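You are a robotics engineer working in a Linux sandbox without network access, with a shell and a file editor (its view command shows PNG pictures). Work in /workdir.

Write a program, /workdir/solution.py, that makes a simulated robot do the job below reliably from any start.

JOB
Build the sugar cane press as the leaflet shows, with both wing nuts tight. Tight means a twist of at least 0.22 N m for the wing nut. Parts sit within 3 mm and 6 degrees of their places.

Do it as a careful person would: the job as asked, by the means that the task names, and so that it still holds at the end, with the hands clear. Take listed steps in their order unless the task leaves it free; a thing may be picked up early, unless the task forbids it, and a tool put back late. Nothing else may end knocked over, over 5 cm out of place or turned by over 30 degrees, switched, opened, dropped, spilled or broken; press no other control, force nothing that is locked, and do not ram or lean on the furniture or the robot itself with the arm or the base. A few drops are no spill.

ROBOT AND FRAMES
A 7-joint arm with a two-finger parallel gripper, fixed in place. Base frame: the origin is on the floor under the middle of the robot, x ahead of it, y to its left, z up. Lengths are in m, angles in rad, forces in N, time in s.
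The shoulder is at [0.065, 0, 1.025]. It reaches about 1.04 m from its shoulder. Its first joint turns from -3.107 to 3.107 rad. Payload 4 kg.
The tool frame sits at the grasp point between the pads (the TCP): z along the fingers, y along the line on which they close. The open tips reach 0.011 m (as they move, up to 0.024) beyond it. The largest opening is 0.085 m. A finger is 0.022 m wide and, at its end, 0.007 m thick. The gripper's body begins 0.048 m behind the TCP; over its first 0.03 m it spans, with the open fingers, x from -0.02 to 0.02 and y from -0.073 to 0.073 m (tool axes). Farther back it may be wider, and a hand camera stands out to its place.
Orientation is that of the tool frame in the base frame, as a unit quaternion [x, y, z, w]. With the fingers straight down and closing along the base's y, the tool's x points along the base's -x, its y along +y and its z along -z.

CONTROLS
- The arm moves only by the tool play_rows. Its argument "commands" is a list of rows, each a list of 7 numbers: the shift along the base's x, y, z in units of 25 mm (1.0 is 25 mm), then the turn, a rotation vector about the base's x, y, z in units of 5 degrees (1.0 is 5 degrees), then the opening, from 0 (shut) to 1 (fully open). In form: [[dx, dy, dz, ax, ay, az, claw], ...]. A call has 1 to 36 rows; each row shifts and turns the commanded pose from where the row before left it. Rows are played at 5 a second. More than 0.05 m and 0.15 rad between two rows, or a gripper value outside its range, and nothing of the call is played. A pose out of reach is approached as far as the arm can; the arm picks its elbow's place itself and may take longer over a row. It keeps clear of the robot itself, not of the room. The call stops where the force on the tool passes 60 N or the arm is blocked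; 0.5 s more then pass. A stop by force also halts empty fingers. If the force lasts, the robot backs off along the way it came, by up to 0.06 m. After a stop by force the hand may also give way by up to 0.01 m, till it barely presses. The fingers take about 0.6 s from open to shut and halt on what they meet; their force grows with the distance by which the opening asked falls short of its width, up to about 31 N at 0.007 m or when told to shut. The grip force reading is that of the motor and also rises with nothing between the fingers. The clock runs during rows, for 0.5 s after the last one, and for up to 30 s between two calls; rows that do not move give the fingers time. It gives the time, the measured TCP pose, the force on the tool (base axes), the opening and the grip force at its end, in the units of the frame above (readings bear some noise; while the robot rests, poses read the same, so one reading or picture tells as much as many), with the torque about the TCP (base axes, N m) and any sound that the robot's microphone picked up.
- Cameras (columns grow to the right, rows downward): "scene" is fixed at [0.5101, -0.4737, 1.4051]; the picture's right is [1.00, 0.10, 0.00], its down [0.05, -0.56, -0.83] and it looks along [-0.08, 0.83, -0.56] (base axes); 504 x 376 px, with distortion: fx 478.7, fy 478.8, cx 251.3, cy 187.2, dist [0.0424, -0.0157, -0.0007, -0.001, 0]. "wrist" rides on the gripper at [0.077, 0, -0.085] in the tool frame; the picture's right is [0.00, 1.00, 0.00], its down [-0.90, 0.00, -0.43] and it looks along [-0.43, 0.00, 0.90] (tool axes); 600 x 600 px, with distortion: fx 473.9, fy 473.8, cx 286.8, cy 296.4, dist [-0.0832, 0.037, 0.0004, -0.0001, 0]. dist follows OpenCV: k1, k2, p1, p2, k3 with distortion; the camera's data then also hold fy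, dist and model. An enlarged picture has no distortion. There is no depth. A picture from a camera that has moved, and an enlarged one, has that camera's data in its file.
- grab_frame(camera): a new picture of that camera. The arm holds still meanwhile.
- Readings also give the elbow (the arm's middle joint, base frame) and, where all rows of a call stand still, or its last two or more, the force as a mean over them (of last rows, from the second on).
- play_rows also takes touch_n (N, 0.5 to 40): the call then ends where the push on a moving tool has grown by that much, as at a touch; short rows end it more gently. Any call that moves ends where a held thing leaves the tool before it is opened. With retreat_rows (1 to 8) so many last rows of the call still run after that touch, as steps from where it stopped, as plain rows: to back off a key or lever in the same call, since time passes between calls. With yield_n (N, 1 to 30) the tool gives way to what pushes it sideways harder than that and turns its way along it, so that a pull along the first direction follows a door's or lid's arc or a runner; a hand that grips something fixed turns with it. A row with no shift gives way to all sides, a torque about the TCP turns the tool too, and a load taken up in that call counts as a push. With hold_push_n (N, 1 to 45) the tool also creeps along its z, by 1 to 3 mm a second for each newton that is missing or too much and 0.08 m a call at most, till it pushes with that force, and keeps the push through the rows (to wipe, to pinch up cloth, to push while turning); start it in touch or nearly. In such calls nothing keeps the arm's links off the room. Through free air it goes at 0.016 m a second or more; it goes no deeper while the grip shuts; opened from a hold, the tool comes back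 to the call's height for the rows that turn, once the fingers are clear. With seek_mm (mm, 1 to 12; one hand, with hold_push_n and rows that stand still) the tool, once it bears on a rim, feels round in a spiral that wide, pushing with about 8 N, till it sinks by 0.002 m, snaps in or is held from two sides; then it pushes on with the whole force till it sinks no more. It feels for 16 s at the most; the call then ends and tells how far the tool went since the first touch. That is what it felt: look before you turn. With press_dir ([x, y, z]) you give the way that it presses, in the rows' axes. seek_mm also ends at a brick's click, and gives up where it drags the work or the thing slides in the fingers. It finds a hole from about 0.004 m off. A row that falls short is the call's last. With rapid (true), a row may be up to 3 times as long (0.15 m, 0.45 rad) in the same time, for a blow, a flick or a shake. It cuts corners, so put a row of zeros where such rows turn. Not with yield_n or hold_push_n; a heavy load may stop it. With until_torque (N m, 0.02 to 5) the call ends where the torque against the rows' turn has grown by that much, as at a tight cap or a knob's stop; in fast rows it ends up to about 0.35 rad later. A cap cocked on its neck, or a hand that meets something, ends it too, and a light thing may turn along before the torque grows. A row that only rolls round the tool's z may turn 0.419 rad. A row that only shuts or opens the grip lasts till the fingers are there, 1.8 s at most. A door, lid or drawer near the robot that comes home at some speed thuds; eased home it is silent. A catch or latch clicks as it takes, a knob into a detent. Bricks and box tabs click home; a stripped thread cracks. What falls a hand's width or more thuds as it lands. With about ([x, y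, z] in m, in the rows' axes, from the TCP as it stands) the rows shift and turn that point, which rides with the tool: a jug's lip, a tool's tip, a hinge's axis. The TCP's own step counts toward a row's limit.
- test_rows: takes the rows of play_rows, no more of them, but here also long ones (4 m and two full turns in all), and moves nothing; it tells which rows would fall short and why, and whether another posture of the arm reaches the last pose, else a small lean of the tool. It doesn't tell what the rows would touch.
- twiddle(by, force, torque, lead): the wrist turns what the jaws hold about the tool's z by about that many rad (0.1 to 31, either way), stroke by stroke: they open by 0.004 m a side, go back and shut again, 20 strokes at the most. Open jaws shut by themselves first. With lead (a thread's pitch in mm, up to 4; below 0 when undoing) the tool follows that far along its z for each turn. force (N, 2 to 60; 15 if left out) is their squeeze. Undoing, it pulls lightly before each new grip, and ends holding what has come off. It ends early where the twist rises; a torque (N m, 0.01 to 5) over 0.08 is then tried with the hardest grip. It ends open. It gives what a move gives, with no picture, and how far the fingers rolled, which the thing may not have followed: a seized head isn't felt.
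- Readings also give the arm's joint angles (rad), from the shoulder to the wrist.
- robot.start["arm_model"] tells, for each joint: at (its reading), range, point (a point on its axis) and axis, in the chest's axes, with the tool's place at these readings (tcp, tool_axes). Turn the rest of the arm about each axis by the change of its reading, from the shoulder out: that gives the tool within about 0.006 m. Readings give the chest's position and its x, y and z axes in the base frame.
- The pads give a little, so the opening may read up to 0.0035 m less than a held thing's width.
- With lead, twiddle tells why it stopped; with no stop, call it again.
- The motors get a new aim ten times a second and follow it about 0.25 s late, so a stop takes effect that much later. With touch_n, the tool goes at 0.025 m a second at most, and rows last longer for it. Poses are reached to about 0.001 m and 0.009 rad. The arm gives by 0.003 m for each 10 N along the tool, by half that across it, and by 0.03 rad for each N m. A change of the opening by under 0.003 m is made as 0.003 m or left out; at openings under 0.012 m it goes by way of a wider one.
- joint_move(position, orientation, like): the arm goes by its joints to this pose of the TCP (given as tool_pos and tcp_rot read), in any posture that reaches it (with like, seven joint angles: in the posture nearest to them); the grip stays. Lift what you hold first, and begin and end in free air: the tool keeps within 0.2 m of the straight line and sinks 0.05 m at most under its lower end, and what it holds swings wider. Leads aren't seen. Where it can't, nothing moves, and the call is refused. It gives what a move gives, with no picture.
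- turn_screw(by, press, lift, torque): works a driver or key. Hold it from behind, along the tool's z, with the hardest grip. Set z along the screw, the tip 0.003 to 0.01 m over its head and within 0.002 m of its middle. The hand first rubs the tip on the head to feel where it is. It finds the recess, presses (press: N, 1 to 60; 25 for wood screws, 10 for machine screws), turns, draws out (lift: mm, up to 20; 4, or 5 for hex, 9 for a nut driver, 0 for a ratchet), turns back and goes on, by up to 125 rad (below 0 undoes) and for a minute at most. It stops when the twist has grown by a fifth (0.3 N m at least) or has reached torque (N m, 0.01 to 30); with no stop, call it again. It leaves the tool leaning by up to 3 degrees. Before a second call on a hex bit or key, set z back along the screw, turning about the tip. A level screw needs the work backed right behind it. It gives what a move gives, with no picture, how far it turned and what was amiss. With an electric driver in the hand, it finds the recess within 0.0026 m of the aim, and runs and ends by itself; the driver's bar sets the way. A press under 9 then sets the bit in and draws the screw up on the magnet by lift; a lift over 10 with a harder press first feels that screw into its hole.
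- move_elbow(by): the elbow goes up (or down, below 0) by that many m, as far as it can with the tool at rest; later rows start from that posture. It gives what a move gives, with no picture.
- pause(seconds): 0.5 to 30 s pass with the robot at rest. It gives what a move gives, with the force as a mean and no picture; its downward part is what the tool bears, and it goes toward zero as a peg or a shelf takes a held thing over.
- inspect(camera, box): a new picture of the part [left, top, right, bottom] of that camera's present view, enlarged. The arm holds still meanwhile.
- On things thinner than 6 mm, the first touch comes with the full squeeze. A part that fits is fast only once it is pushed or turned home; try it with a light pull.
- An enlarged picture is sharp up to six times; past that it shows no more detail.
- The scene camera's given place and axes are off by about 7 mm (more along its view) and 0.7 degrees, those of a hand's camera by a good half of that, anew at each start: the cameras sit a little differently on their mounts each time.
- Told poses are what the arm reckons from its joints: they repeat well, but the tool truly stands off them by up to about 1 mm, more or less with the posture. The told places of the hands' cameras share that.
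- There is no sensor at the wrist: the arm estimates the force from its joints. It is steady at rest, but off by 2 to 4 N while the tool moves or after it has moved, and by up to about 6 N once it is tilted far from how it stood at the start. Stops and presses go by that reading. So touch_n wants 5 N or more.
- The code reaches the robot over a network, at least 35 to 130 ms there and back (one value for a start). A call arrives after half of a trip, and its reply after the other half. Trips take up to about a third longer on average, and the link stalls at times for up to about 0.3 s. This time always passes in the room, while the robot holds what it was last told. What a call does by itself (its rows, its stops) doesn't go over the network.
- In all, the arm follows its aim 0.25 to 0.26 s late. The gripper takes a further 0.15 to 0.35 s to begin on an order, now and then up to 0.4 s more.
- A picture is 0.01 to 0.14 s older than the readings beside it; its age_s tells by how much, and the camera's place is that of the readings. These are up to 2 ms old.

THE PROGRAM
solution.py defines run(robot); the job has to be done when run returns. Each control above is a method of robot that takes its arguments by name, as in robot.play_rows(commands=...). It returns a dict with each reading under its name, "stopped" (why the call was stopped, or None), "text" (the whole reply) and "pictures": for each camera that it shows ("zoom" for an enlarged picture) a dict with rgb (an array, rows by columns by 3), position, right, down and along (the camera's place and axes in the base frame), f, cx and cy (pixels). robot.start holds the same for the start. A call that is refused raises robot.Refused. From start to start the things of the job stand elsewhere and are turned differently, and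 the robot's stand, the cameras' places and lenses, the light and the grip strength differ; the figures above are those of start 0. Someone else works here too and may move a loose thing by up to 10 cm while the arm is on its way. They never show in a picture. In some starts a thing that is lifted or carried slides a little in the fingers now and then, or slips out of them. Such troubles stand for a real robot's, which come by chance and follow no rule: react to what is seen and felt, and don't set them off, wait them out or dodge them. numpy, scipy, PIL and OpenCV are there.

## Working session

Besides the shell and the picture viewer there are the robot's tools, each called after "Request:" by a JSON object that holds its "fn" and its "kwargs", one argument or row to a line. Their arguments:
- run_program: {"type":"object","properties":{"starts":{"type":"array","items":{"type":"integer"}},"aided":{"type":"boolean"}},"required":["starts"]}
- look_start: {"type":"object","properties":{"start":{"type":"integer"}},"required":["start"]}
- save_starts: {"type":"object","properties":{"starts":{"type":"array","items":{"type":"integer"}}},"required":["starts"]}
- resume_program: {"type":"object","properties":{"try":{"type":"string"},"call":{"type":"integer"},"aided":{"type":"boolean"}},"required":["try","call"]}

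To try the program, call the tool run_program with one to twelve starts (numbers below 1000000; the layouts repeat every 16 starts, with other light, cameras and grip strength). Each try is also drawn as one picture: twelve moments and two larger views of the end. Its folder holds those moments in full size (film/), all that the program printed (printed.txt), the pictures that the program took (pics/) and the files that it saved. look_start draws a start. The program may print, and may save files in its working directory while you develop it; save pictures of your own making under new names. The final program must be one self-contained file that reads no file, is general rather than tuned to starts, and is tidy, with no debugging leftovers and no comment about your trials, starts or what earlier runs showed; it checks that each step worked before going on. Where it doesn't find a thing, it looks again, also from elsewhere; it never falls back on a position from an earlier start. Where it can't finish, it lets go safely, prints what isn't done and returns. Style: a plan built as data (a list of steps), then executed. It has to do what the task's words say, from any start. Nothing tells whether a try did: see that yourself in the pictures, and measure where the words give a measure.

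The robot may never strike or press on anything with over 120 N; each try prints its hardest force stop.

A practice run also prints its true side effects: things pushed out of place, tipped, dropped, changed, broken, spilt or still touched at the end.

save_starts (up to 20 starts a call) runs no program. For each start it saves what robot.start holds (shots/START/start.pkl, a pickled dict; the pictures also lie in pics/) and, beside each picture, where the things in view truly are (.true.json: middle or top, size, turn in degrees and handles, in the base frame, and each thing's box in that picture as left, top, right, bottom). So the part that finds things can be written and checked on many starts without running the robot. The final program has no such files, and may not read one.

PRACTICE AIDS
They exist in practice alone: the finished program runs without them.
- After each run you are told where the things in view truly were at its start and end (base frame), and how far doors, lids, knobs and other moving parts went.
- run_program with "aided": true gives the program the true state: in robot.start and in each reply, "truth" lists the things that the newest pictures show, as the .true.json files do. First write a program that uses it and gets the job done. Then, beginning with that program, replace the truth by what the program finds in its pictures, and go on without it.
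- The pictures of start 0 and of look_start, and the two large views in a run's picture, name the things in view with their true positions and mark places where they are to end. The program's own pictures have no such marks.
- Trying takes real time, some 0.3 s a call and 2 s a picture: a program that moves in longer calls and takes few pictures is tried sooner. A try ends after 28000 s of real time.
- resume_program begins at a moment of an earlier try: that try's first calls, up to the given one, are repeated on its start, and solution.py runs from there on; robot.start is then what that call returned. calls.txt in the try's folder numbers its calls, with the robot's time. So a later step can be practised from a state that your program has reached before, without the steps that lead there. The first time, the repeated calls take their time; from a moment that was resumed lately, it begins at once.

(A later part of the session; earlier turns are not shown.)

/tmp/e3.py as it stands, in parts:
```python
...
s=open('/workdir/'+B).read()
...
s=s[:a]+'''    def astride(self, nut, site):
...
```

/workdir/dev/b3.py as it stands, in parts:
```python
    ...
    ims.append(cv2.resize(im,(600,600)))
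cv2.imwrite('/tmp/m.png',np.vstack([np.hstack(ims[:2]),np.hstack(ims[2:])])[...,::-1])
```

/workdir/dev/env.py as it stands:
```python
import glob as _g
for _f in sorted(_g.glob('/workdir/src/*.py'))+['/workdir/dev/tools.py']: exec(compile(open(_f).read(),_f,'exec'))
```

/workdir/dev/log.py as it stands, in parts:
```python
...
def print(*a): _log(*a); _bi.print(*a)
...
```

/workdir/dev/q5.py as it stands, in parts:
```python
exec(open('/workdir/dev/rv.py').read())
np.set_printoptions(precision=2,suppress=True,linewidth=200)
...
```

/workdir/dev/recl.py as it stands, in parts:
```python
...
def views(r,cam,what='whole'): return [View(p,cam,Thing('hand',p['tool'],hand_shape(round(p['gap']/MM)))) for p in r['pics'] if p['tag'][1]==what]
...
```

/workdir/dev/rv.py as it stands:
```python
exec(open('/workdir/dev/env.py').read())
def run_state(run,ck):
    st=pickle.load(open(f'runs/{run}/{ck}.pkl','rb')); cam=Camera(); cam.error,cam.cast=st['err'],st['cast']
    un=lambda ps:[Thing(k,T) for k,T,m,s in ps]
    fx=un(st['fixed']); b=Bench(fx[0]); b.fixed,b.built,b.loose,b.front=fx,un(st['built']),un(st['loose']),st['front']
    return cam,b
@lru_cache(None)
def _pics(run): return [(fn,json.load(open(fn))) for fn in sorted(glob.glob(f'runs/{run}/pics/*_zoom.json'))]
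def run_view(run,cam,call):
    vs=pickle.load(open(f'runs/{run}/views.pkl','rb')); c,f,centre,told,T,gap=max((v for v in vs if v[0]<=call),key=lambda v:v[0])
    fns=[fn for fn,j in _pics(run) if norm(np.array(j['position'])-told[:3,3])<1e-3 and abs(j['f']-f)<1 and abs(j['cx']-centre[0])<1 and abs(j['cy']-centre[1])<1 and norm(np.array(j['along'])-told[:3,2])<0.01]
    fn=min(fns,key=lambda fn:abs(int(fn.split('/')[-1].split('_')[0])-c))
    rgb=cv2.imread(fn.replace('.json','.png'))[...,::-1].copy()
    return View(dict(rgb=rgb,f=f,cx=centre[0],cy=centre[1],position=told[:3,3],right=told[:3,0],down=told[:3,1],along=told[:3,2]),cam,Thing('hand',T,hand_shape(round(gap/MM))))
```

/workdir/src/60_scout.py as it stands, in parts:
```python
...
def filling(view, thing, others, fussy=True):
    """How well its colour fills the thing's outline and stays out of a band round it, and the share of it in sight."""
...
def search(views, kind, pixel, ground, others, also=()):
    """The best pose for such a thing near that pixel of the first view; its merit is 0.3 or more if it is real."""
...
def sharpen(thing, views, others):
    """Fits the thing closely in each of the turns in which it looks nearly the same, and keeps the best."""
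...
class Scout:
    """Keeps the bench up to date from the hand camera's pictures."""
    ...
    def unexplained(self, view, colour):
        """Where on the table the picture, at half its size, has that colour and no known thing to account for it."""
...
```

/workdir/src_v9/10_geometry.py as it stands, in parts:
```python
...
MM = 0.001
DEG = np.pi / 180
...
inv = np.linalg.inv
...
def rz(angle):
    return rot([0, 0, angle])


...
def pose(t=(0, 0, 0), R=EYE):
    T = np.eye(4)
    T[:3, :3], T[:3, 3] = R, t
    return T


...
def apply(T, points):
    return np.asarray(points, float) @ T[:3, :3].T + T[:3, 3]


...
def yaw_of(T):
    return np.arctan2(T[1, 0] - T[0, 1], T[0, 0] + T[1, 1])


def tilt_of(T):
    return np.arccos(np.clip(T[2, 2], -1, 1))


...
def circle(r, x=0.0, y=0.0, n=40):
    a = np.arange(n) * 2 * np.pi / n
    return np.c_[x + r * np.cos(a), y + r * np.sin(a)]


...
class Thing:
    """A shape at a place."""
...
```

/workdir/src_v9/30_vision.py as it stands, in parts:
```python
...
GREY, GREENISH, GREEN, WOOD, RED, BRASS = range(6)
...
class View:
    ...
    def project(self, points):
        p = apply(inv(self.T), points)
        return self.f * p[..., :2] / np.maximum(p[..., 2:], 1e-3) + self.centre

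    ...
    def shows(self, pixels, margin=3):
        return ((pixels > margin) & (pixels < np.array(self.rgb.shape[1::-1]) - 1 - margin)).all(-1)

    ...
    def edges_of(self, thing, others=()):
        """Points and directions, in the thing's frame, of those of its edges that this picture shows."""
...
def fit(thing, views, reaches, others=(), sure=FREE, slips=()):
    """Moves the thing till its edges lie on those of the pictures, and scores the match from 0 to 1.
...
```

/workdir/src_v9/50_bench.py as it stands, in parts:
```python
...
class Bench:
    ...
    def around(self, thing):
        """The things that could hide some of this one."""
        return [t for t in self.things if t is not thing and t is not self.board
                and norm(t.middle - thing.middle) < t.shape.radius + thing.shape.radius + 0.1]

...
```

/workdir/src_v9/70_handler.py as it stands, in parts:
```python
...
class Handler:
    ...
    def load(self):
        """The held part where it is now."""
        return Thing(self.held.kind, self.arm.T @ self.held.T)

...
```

```bash
cd /workdir; grep -n "== fit the right roller" -A75 runs/078_start103/log.txt | cut -c1-230 | grep -v "track_base\|guarded\|load " | head -60; echo; grep -n "== put on the right wing nut" -A70 runs/078_start104/log.txt | cut -c1-200| grep -v "track_base\|guarded\|load " | head -40; echo;  grep -n "== put on the left wing nut" -A120 runs/078_start107/log.txt | cut -c1-200| grep -v "track_base\|guarded\|load \|reach_round" | head -50
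```

```text
97:[430s c382] == fit the right roller
98-[430s c382]    trouble: no roller is in sight
99-To fit the right roller: no roller is in sight.
100-[430s c382] !! recover
101-[435s c388]    in place: None
102-[446s c400]   scan +roller[-395, 164, 20]t91m0.27
103-[463s c413]   scan -roller[-395, 164, 20]t91m0.27
104-[463s c413]    trouble: the roller is not where it was seen
105-[509s c445]    call play_rows stop:  F [ 1.1 -0.4  1.2] gap 84.8 q3 0.63 ["out of reach, approached as far as the arm can: row 10 (row 10: the arm would meet the robot's body; short by 0.007 m and 0.017 rad)"]
106-[530s c448]    call play_rows stop:  F [ 0.8 -1.1  2.8] gap 84.8 q3 -0.54 ["out of reach, approached as far as the arm can: row 5 (row 5: the arm would meet the robot's body; short by 0.001 m and 0.07 rad)"]
107-[530s c449]    trouble: the robot refused to joint_move (it found no way there; nothing moved)
108-[531s c450]    call play_rows stop:  F [ 0.8 -0.7  2.8] gap 84.8 q3 -0.54 ["out of reach, approached as far as the arm can: row 1 (row 1: the arm would meet the robot's body; short by 0.001 m and 0.122 rad)"]
109-[531s c451]    trouble: the robot refused to joint_move (it found no way there; nothing moved)
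110-[532s c452]    call play_rows stop:  F [ 0.8 -0.9  2.8] gap 84.8 q3 -0.54 ["out of reach, approached as far as the arm can: row 1 (row 1: the arm would meet the robot's body; short by 0.001 m and 0.122 rad)"]
111-[532s c453]    trouble: the robot refused to joint_move (it found no way there; nothing moved)
112-[532s c454]    call play_rows stop:  F [ 0.9 -0.9  2.9] gap 84.8 q3 -0.54 ["out of reach, approached as far as the arm can: row 1 (row 1: the arm would meet the robot's body; short by 0.001 m and 0.122 rad)"]
113-[532s c455]    trouble: the robot refused to joint_move (it found no way there; nothing moved)
114-[532s c455]    NOT ARRIVED [-17.1 -23.7  29.3] [-2.8 -0.2 -0.5  2.2 -0.3  1.9 -0.2]
115-[532s c471]   scan -bush[-340, -135, 10]t1m0.64 -bush[-268, -180, 1]t67m0.60
116-[556s c493]   scan +bush[-339, -136, 10]t1m0.66 +bush[-266, -181, 1]t63m0.48
117-[589s c526] survey {'bush': 3, 'bar': 1, 'plate': 1, 'gear': 3, 'nut': 2}
118-[589s c526]    trouble: no roller is in sight
119-To fit the right roller: no roller is in sight.
120-[589s c526] !! recover
121-[597s c533]    in place: None
122-[619s c555]    call pause stop:  F [ 1.3 -1.5  0.8] gap 84.8 q3 -0.03 
123-[674s c613]   scan +roller[-355, 151, 64]t2m0.43
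124-[674s c613] survey {'bush': 3, 'bar': 1, 'plate': 1, 'gear': 3, 'nut': 2, 'roller': 1}
125-[681s c619]   study roller score 0.50 moved 0.7 tilt 0 [-354.6  151.1    0. ] yaw 119.8 lean [0.4 0.2]
126-[681s c619]   plan w9.6 play 6.0 lean 11 up 0 1.5s
127-[685s c621]    reach_round roller 0.51 shift [ 0.2 -0.6  0. ] turn [-0.2  0.3  0.5]
129-[692s c626]    SHORT [-0.7  1.1  2.1] [ 0.7  1.1  0.1  0.4 -0.1  1.4 -0.1]
133-[702s c634]   put [-270.    1.    0.] yaw 129.9 lean [-0.  0.]
134-[704s c650]   scan +nut[-39, -109, 9]t120m0.27
135-[713s c654]   study roller score 0.50 moved 0.5 tilt 0 [-269.6    1.6    0. ] yaw 125.6 lean [ 0.2 -0.1]
136-[713s c654]   plan w9.6 play 6.0 lean 0 up None 0.6s
137-[716s c656]    reach_round roller 0.57 shift [-0.2  0.6  0. ] turn [0.2 0.2 3.7]
145-[738s c675]    placed roller 0.52 fill 1.00 shown 0.97
146-[738s c675]    in place: [0.8 0.  0. ] yaw 90.5 lean [ 0.1 -0.3]
147-[738s c675] == fit the top plate
148-[745s c682]   study plate score 0.74 moved 2.2 tilt 0 [270.6 114.5   8.2] yaw -0.1 lean [-0.   0.1]
149-[745s c682]   plan w68.0 play 6.0 lean 0 up None 0.1s
150-[753s c686]    reach_round plate 0.68 shift [-0.2  0.4 -0. ] turn [-0.2 -0.9  0. ]
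156-[776s c703]    placed plate 0.64 fill 0.98 shown 0.88
157-[776s c703]    in place: [0.2 0.5 0. ] yaw 0.3 lean [ 0.1 -0.4]
158-[776s c703] == fit the upper back bush
159-[783s c710]   study bush score 0.54 moved 0.2 tilt 1 [-339.6 -135.9    0.2] yaw 89.9 lean [-0.8  0.5]
160-[783s c710]   plan w30.0 play 6.0 lean 1 up None 0.6s
161-[786s c712]    reach_round bush 0.73 shift [-0.2  0.1 -0. ] turn [-0.3 -0.2  0. ]
166-[796s c723]    sight_built roller 0.45 shift [-0.   0.3 -0. ] turn [ 0.  -0.  -3.2]
168-[808s c730]    placed bush 0.74 fill 0.98 shown 0.22
169-[808s c730]    in place: [-0.1  1.3  0. ] yaw 90.2 lean [-0.3 -0.1]
170-[808s c730] == fit the upper left bush
171-[818s c739]   study bush score 0.73 moved 0.9 tilt 1 [-404.    53.3    0.1] yaw 89.9 lean [-0.5 -0.5]
172-[818s c739]   plan w30.0 play 6.0 lean 1 up None 0.5s

184:[635s c559] == put on the right wing nut
185-[645s c566]   study nut score 0.59 moved 2.3 tilt 90 [295.3 -31.4   8.5] yaw 137.4 lean [-82.6  36.8]
186-[645s c566]   plan w11.9 play 6.0 lean 8 up 35 11.1s
187-[657s c569]    reach_round nut 0.63 shift [-0.3 -1.2  0. ] turn [-1.5  0.1  0.7]
190-[664s c575]    trouble: there is no place to put the nut down
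191-To put on the right wing nut: there is no place to put the nut down.
192-[664s c575] !! recover
196-[679s c584]   put [381.7   8.    8.5] yaw 49.9 lean [58.  68.8]
197-[685s c588]    in place: None
198-[707s c599] survey {'bar': 1, 'gear': 3, 'nut': 1}
199-[716s c610]   study nut score 0.51 moved 2.8 tilt 89 [382.8  10.6   8.4] yaw 29.3 lean [57.8 67.9]
200-[716s c610]   plan w11.9 play 6.0 lean 8 up 35 8.7s
201-[727s c613]    reach_round nut 0.64 shift [-0.7  0.2  0. ] turn [-1.3 -0.8  0.5]
206-[751s c630]   put [395.5  -1.8  -0. ] yaw -130.1 lean [-0.  0.]
207-[761s c638]   study nut score 0.53 moved 2.3 tilt 1 [397.2  -3.5   0.1] yaw 52.2 lean [-0.5  0. ]
208-[761s c638]   plan w37.5 play 6.0 lean 1 up None 4.5s
209-[765s c640]    reach_round nut 0.57 shift [-0.2  0.   0. ] turn [-0.3  0.3  0.3]
215-[788s c658]    placed nut 0.63 fill 0.54 shown 1.00
216-[788s c658]    in place: [-0.3 -0.3  0. ] yaw 0.5 lean [-0.6 -0.4]
217-[788s c658] == tighten the left wing nut
219-[790s c661]    nut [-0.6 -0.1  0.7] yaw 0.2 lean [-0.3  0. ] height 7.4 YAW 1
221-[799s c666]    roll 1.47 gap 38.0>38.0 F [-3.4 -3.1  2.2] M [0.41, -0.58, 0.07] q7 -1.33 q3 0.58 gf 22.7
222-[809s c671]    roll 2.81 gap 38.0>38.0 F [0.3 1.3 1. ] M [0.25, -0.55, 0.03] q7 -1.04 q3 0.49 gf 22.6
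223-[818s c676]    roll 3.14 gap 38.0>38.0 F [ 1.9 -1.2 -0.7] M [0.44, -0.45, 0.14] q7 -0.93 q3 0.69 gf 22.4
224-[828s c681]    roll 3.14 gap 38.0>38.0 F [ 1.3 -0.5 -1.2] M [0.4, -0.4, -0.02] q7 -0.92 q3 0.69 gf 22.0
225-[840s c686]    roll 3.14 gap 38.0>38.0 F [-0.4  3.2 -1.3] M [0.48, -0.31, 0.06] q7 -0.84 q3 0.83 gf 22.2
226-[850s c691]    roll 3.00 gap 38.0>38.0 F [ 0.5  3.3 -1.1] M [-0.06, -0.48, -0.27] q7 -0.80 q3 0.68 gf 21.9
227-[862s c696]    roll 3.14 gap 38.0>38.0 F [-2.6  0.4 -1.2] M [0.43, -0.82, -0.01] q7 -0.78 q3 0.71 gf 22.6
228-[872s c701]    roll 3.14 gap 38.0>38.0 F [-1.6  2.3  0.4] M [0.25, -0.52, -0.04] q7 -0.74 q3 0.76 gf 22.3
229-[883s c706]    roll 3.12 gap 38.0>38.0 F [-2.   0.3  0.7] M [0.51, -0.49, 0.02] q7 -0.60 q3 0.99 gf 22.9
230-[893s c711]    roll 3.14 gap 38.0>38.0 F [-1.1 -0.3 -0.5] M [0.37, -0.57, -0.18] q7 -0.77 q3 0.67 gf 22.6
231-[902s c716]    roll 3.14 gap 38.0>38.0 F [-0.1 -0.3 -0.7] M [0.2, -0.51, -0.01] q7 -0.73 q3 0.72 gf 22.2
232-[913s c721]    roll 3.14 gap 38.0>38.0 F [ 0.7 -0.3  1.1] M [0.15, -0.34, -0.02] q7 -0.74 q3 0.73 gf 22.5
233-[924s c726]    call play_rows stop: stopped in row 11: the held thing left the tool; the commanded pose is now the measured on F [-1.2 -1.8  0.4] gap 33.3 q3 0.74 
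234-[924s c726]    roll 3.14 gap 38.0>33.3 F [-1.2 -1.8  0.4] M [0.13, -0.15, 0.09] q7 -0.74 q3 0.74 gf 0.0
235-[925s c728]    nut [-0.4  0.2  0. ] yaw 41.0 lean [0. 0.] height 0.0 YAW -14
236-[932s c732]    roll 0.30 gap 16.8>15.8 F [-0.5 -2.3 -1.1] M [0.19, -0.51, -0.09] q7 0.28 q3 -0.97 gf 22.4
237-[936s c733]    call play_rows stop: stopped in row 13: the torque grew by the amount asked; the commanded pose is now the meas F [-1.  -3.  -0.4] gap 16.5 q3 -0.87 
238-[936s c733]    roll 1.00 gap 15.8>16.5 F [-1.  -3.  -0.4] M [0.24, -0.46, 0.25] q7 -0.09 q3 -0.87 gf 22.8
239-[938s c735]    nut [-0.3 -0.4  0.4] yaw 166.6 lean [0. 0.] height 0.4 YAW -27

183:[652s c525] == put on the left wing nut
184-[659s c532]   study nut score 0.50 moved 1.1 tilt 89 [ 157.  -146.2    8.4] yaw -6.9 lean [ 79.4 -39.4]
185-[659s c532]   plan w11.9 play 6.0 lean 8 up 35 11.0s
191-[692s c550]   put [ 311.3 -131.1   -0. ] yaw -155.7 lean [-0.  0.]
192-[700s c556]   scan -nut[311, -131, 11]t0m1.00 +nut[310, -111, 8]t123m0.49
193-[704s c560]   study nut score 0.52 moved 20.4 tilt 122 [ 309.8 -120.1   13.5] yaw 178.6 lean [-122.     5.6]
194-[704s c560]   plan w37.5 play 6.0 lean 2 up 90 7.6s
201-[735s c579]   put [377.5 -60.7   8.5] yaw -135.7 lean [-64.4 -62.9]
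202-[743s c587]   study nut score 0.52 moved 2.6 tilt 90 [375.6 -62.7   8.5] yaw -156.1 lean [-65.5 -61.8]
203-[743s c587]   plan w11.9 play 6.0 lean 8 up 35 6.9s
209-[776s c605]   put [ 191.7 -130.9    0. ] yaw -175.7 lean [-0.  0.]
210-[786s c611]   scan -nut[192, -131, 11]t0m1.00 +nut[185, -111, 8]t123m0.55
211-[791s c615]   study nut score 0.55 moved 22.2 tilt 123 [ 189.1 -117.9   13.6] yaw -148.1 lean [-103.6  -66.7]
212-[791s c615]   plan w20.7 play 6.0 lean 23 up 93 24.5s
218-[831s c632]   put [200.5   6.1   9. ] yaw 64.3 lean [44.2 81.7]
219-[838s c639]   study nut score 0.52 moved 1.2 tilt 90 [200.8   4.9   8.5] yaw 81.9 lean [41.4 80.4]
220-[838s c639]   plan w11.9 play 6.0 lean 8 up 35 5.5s
226-[873s c659]   put [374.9 -56.8  -0. ] yaw -115.7 lean [-0.  0.]
227-[879s c665]   scan -nut[375, -57, 11]t0m1.00 +nut[359, -41, 8]t122m0.52
228-[884s c669]   study nut score 0.54 moved 22.1 tilt 123 [364.4 -49.1  13.5] yaw -144.5 lean [-99.2 -71.9]
229-[884s c669]   plan w37.5 play 6.0 lean 3 up 90 4.6s
236-[912s c688]   put [239.7  32.3   8.4] yaw -115.7 lean [-39.  -81.1]
237-[912s c688]    trouble: the nut won't stand upright
238-To put on the left wing nut: the nut won't stand upright.
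239-[912s c688] !! recover
240-[922s c696]    in place: None
241-[940s c706] survey {'bar': 1, 'gear': 3, 'nut': 2}
242-[949s c712]   study nut score 0.53 moved 2.4 tilt 90 [238.6  30.    8.5] yaw -135.5 lean [-40.2 -80.7]
243-[949s c712]   plan w11.9 play 6.0 lean 8 up 35 9.0s
249-[979s c730]   put [ 311.7 -131.    -0. ] yaw -175.7 lean [-0.  0.]
250-[988s c738]   study nut score 0.61 moved 2.1 tilt 1 [ 312.2 -133.2    0.2] yaw -173.1 lean [-1.2 -0.1]
251-[988s c738]   plan w37.5 play 6.0 lean 1 up None 1.4s
253-[993s c740]    trouble: the nut is not where it was seen
254-To put on the left wing nut: the nut is not where it was seen.
255-[993s c740] !! recover
256-[1004s c748]    in place: None
257-[1012s c754]   scan -nut[312, -133, 11]t1m0.40 +nut[334, -75, 11]t1m0.35
258-[1041s c775]   study nut score 0.57 moved 0.8 tilt 1 [334.2 -76.2   0.2] yaw 167.5 lean [-1.2  0.2]
259-[1041s c775] survey {'bar': 1, 'gear': 3, 'nut': 2}
260-[1049s c786]   study nut score 0.57 moved 0.5 tilt 1 [333.9 -75.9   0.2] yaw 167.5 lean [-1.3  0. ]
261-[1049s c786]   plan w37.5 play 6.0 lean 1 up None 1.5s
268-[1074s c804]    placed nut 0.55 fill 0.65 shown 1.00
269-[1074s c804]    in place: [ 0.2 -0.7  0. ] yaw -179.5 lean [-0.3 -0. ]
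270-[1074s c804] == put on the right wing nut
271-[1084s c813]   study nut score 0.59 moved 1.6 tilt 91 [ 372.3 -133.3    8.6] yaw 121.2 lean [-69.3  58.5]
272-[1084s c813]   plan w11.9 play 6.0 lean 8 up 35 4.6s
278-[1124s c835]   put [ 391.6 -131.    -0. ] yaw -175.7 lean [-0.  0.]
279-[1133s c842]   study nut score 0.54 moved 1.8 tilt 1 [ 393.1 -132.4    0.2] yaw -174.1 lean [-0.8 -0.8]
280-[1133s c842]   plan w37.5 play 6.0 lean 1 up None 1.5s
287-[1160s c862]    placed nut 0.57 fill 0.59 shown 1.00
```

View /workdir/runs/078_start103/film.png

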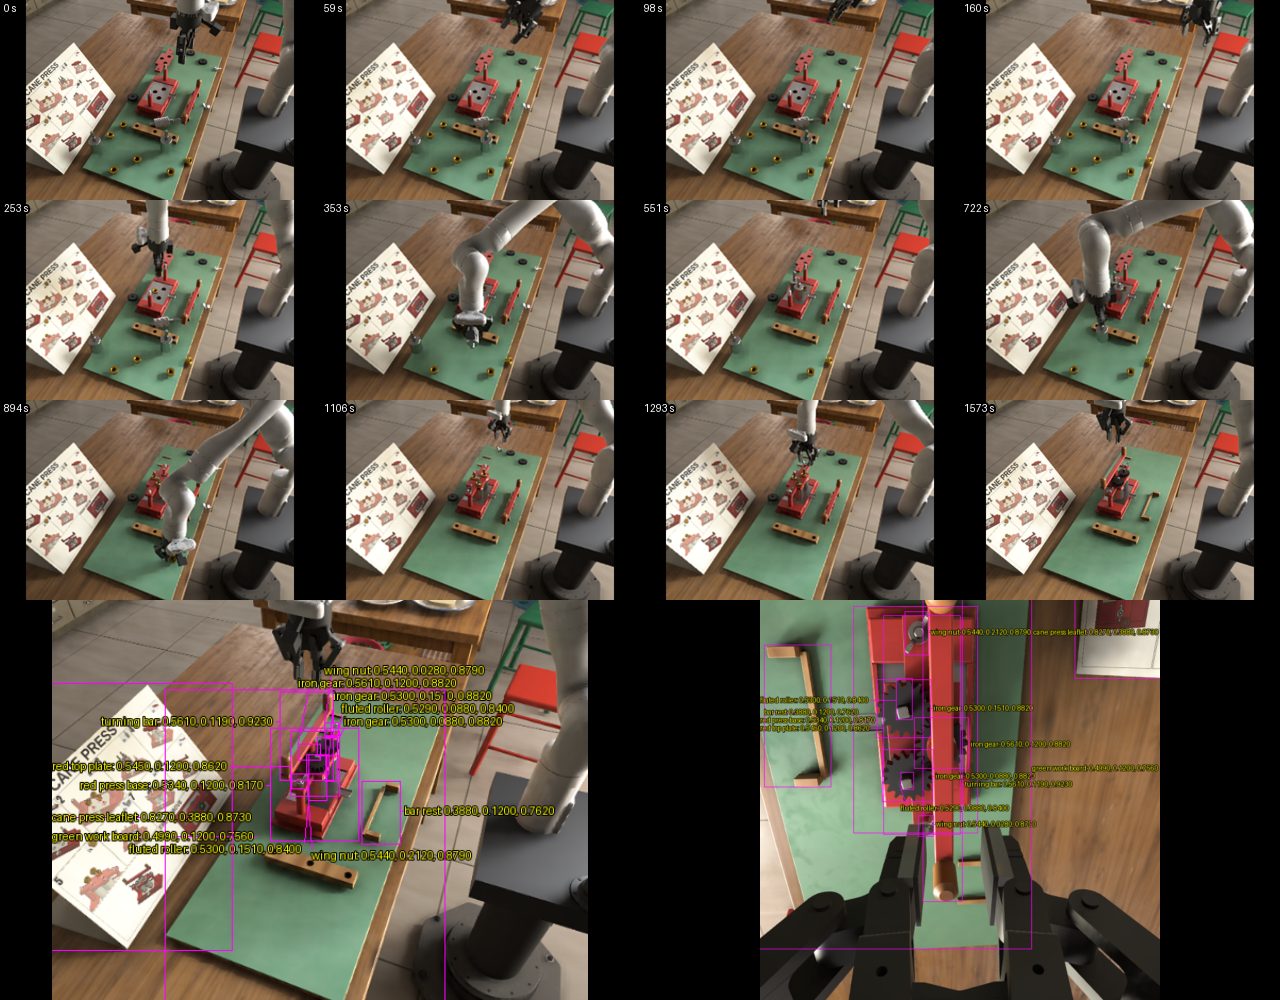

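```bash
cd /workdir; sed -n 1,32p runs/078_start103/log.txt | cut -c1-260; cat > dev/b4.py <<'E'
exec(open('/workdir/dev/rv.py').read())
np.set_printoptions(precision=1,suppress=True,linewidth=200)
run='078_start103'
cam,b=run_state(run,'ck382'); vs=pickle.load(open(f'runs/{run}/views.pkl','rb')); f0=vs[0][1]
P=apply(b.board.T,np.array([-355,151,50])*MM); s=Scout(None); s.bench=b; ims=[]
for v in vs:
    if abs(v[1]-f0)<0.01 and 23<v[0]<620 and len(ims)<12:
        try: w=run_view(run,cam,v[0])
        except Exception: continue
        u=w.project(P)
        if not w.shows(u,20): continue
        m=s.unexplained(w,GREY); im=w.rgb.copy(); M=cv2.resize(m,im.shape[1::-1],interpolation=cv2.INTER_NEAREST)>0
        im[M]=im[M]//2+np.array([127,0,127],np.uint8)
        p,_=w.edges_of(b.fixed[2])
        for x in w.project(apply(b.fixed[2].T,p)): cv2.circle(im,tuple(np.round(x).astype(int)),1,(0,255,255),-1)
        im=cv2.getRectSubPix(im,(200,200),tuple(map(float,u))); im=cv2.resize(im,(320,320)); cv2.putText(im,str(v[0]),(5,20),0,0.7,(255,255,0),2); ims.append(im)
while len(ims)<12: ims.append(ims[0]*0)
cv2.imwrite('/tmp/m.png',np.vstack([np.hstack(ims[i:i+4]) for i in (0,4,8)])[...,::-1])
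E
python3 dev/b4.py
```

```text
[0s c0] == find the press
[12s c7]   scan +bar[-9, -115, 31]t0m0.62
[15s c9]   scan +plate[262, 120, 11]t1m0.73
[38s c22] bearings base [545.1 120.2 757.1] yaw -90.0 lean [0. 0.] cam [-2.1  2.8 -7.2] [-1.   5.7  2.1] front 0.199 leaflet ['[-262.4  234.3  -12. ] yaw 2.9 lean [-0.  0.]']
[38s c22] == find the parts
[53s c36]   scan +bush[-340, -135, 10]t1m0.64 +bush[-405, 54, 10]t1m0.66 +bush[-213, 118, 10]t1m0.64 +bush[-278, 142, 10]t1m0.63 +bush[-268, -180, 1]t67m0.60 +bush[-337, -4, 10]t0m0.59 +roller[-141, -41, 21]t89m0.42 +roller[-355, 151, 64]t1m0.23
[59s c43]   scan +bar[-1, -114, 36]t0m0.61 +plate[270, 117, 14]t2m0.58 +gear[-45, 156, 6]t0m0.53 +nut[31, -177, -2]t82m0.38
[65s c51]   scan +gear[342, -82, 6]t1m0.60 +gear[398, 3, 10]t10m0.45 +nut[308, -167, 9]t88m0.57
[81s c61]    trouble: what looked like a roller is none
[90s c69]   study nut score 0.51 moved 0.6 tilt 81 [  20.2 -181.2   -3.7] yaw 136.7 lean [-25.8  76.3]
[100s c79]   scan +roller[-399, 166, 25]t84m0.35
[109s c88]   scan -roller[-399, 166, 25]t84m0.35 +roller[-336, 160, 49]t34m0.22
[109s c88]    trouble: the roller is not where it was seen
[117s c96]   scan -roller[-336, 160, 49]t34m0.22 +roller[-256, -87, 64]t0m0.43
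[200s c156] survey {'bush': 6, 'roller': 2, 'bar': 1, 'plate': 1, 'gear': 3, 'nut': 2}
[200s c156] == fit the lower back bush
[208s c165]   study bush score 0.72 moved 1.0 tilt 1 [-212.2  117.     0.1] yaw 170.1 lean [-0.7 -0.1]
[208s c165]   plan w30.0 play 6.0 lean 1 up None 1.5s
[211s c167]    reach_round bush 0.75 shift [-0.4 -0.1 -0. ] turn [ 0.5  0.  -0. ]
[214s c169]    guarded8 free left [-0.5 -0.6 -0.3] F [0.8 0.6 1.8]
[218s c173]    load 0.59/0.61 gap 29.2 shift [-0.2 -0.  -0.2] turn [ 0.7  0.6 -0. ]
[221s c175]    load 0.53/0.54 gap 29.2 shift [ 0.  -0.  -0.1] turn [ 0.3 -0.1 -0. ]
[221s c176]    track_base base 0.62 shift [-0.1  0.   0. ] turn [ 0.  -0.   0.1]
[222s c178]    load 0.57/0.59 gap 29.2 shift [-0. -0.  0.] turn [ 0.2  0.1 -0. ]
[222s c179]    track_base base 0.58 shift [-0.6  0.   0. ] turn [ 0. -0.  0.]
[228s c182]    guarded9 free left [ 0.1 -0.   3.1] F [-0.9 -0.5  4.3]
[231s c186]    placed bush 0.68 fill 0.51 shown 0.40
[231s c186]    in place: [0.5 0.  0. ] yaw -165.0 lean [-0.9 -0.2]
[231s c186] == fit the lower left bush
[241s c200]   study bush score 0.66 moved 1.3 tilt 1 [-276.6  141.2    0.1] yaw -90.7 lean [-0.3 -0.8]
[241s c200]   plan w30.0 play 6.0 lean 1 up None 0.6s
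[244s c202]    reach_round bush 0.75 shift [ 0.   0.4 -0. ] turn [ 0.5  0.3 -0. ]
```

View /tmp/m.png

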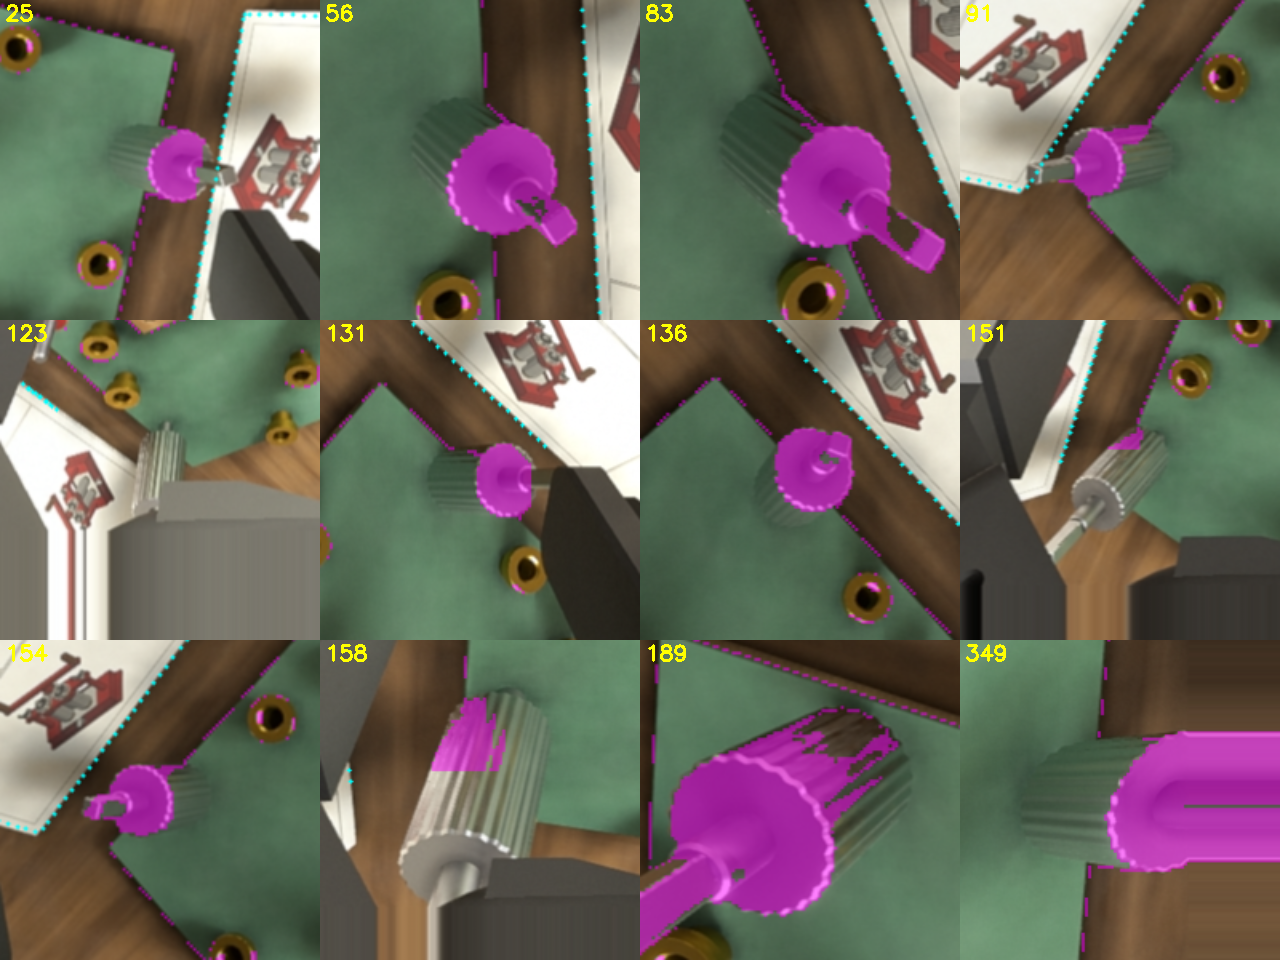

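```bash
cd /workdir; cat > dev/b5.py <<'E'
exec(open('/workdir/dev/rv.py').read())
np.set_printoptions(precision=1,suppress=True,linewidth=200)
run='078_start103'
cam,b=run_state(run,'ck156'); vs=pickle.load(open(f'runs/{run}/views.pkl','rb')); f0=vs[0][1]
print([(v[0],round(v[1])) for v in vs if 50<v[0]<64])
views=[run_view(run,cam,c) for c in (59,61)]
T=b.board.T@pose(np.array([-355,151,0])*MM); part=Thing('roller',T); others=b.around(part)
found=search(views,'roller',views[0].project(part.middle),b.top,others,[T]); print(found.score,found.merit,(inv(b.board.T)@found.T)[:3,3]*1000,tilt_of(found.T)/DEG,filling(views[0],found,others))
sharpen(found,views,others); print(found.score)
for sp in range(0,90,10):
    t=fit(Thing('roller',T@pose(R=rz(sp*DEG))),views,(3,1.2),others); print(sp,round(t.score,2),yaw_of(inv(T)@t.T)/DEG,filling(views[0],t,others),filling(views[1],t,others))
ims=[]
for v in views:
    im=v.rgb.copy(); p,_=v.edges_of(found,others)
    for u in v.project(apply(found.T,p)): cv2.circle(im,tuple(np.round(u*16).astype(int)),14,(0,255,255),-1,cv2.LINE_AA,4)
    ims.append(cv2.resize(im,(600,600)))
cv2.imwrite('/tmp/m.png',np.hstack(ims)[...,::-1])
E
python3 dev/b5.py; grep -h "study roller" runs/07[0178]_*/log.txt | awk '{print $6}' | sort -n | awk '{a[NR]=$1} END{print NR, a[1],a[2],a[3],a[5],a[10],a[20],a[int(NR/2)]}'; grep -c "is none" runs/07[0178]_*/log.txt | grep -v ":0"; grep -h "is none" runs/07[0178]_*/log.txt | sed 's/.*like a//' | sort | uniq -c
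```

```text
[(51, 2609), (56, 452), (57, 2267), (59, 884), (61, 880)]
0.4578309449244566 0.17062852198625875 [-354.4  151.2    0.1] 0.17670112113456365 (np.float64(0.3726889234505827), np.float64(1.0))
0.4599399867268509
0 0.41 -3.0365678705619237 (np.float64(0.387070385126162), np.float64(1.0)) (np.float64(0.8204081632653061), np.float64(1.0))
10 0.42 20.973089030150803 (np.float64(0.3812853847766828), np.float64(1.0)) (np.float64(0.8247011952191236), np.float64(1.0))
20 0.46 25.771352742102728 (np.float64(0.3737370517928287), np.float64(1.0)) (np.float64(0.8273092369477911), np.float64(1.0))
30 0.46 27.14673992390262 (np.float64(0.38946082337317395), np.float64(1.0)) (np.float64(0.8252032520325203), np.float64(1.0))
40 0.46 37.482319830878986 (np.float64(0.3672727272727273), np.float64(1.0)) (np.float64(0.8252032520325203), np.float64(1.0))
50 0.46 41.364389609064645 (np.float64(0.36976351351351344), np.float64(1.0)) (np.float64(0.8211382113821138), np.float64(1.0))
60 0.4 50.230974358193805 (np.float64(0.35589891004910773), np.float64(1.0)) (np.float64(0.8157624633431085), np.float64(1.0))
70 0.41 77.14804629089953 (np.float64(0.37893830085065144), np.float64(1.0)) (np.float64(0.8264462809917356), np.float64(1.0))
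80 0.42 79.86803688876353 (np.float64(0.38394281950787645), np.float64(1.0)) (np.float64(0.8257261410788381), np.float64(1.0))
329 0.37 0.38 0.39 0.40 0.41 0.43 0.50
runs/070_start54/log.txt:2
runs/070_start55/log.txt:3
runs/070_start58/log.txt:5
runs/070_start67/log.txt:1
runs/070_start71/log.txt:1
runs/070_start74/log.txt:3
runs/071_start83/log.txt:2
runs/077_start85/log.txt:1
runs/077_start95/log.txt:2
runs/077_start96/log.txt:1
runs/078_start103/log.txt:1
      1  bush is none
      1  bush is none.
     14  nut is none
      2  nut is none.
      4  roller is none
```

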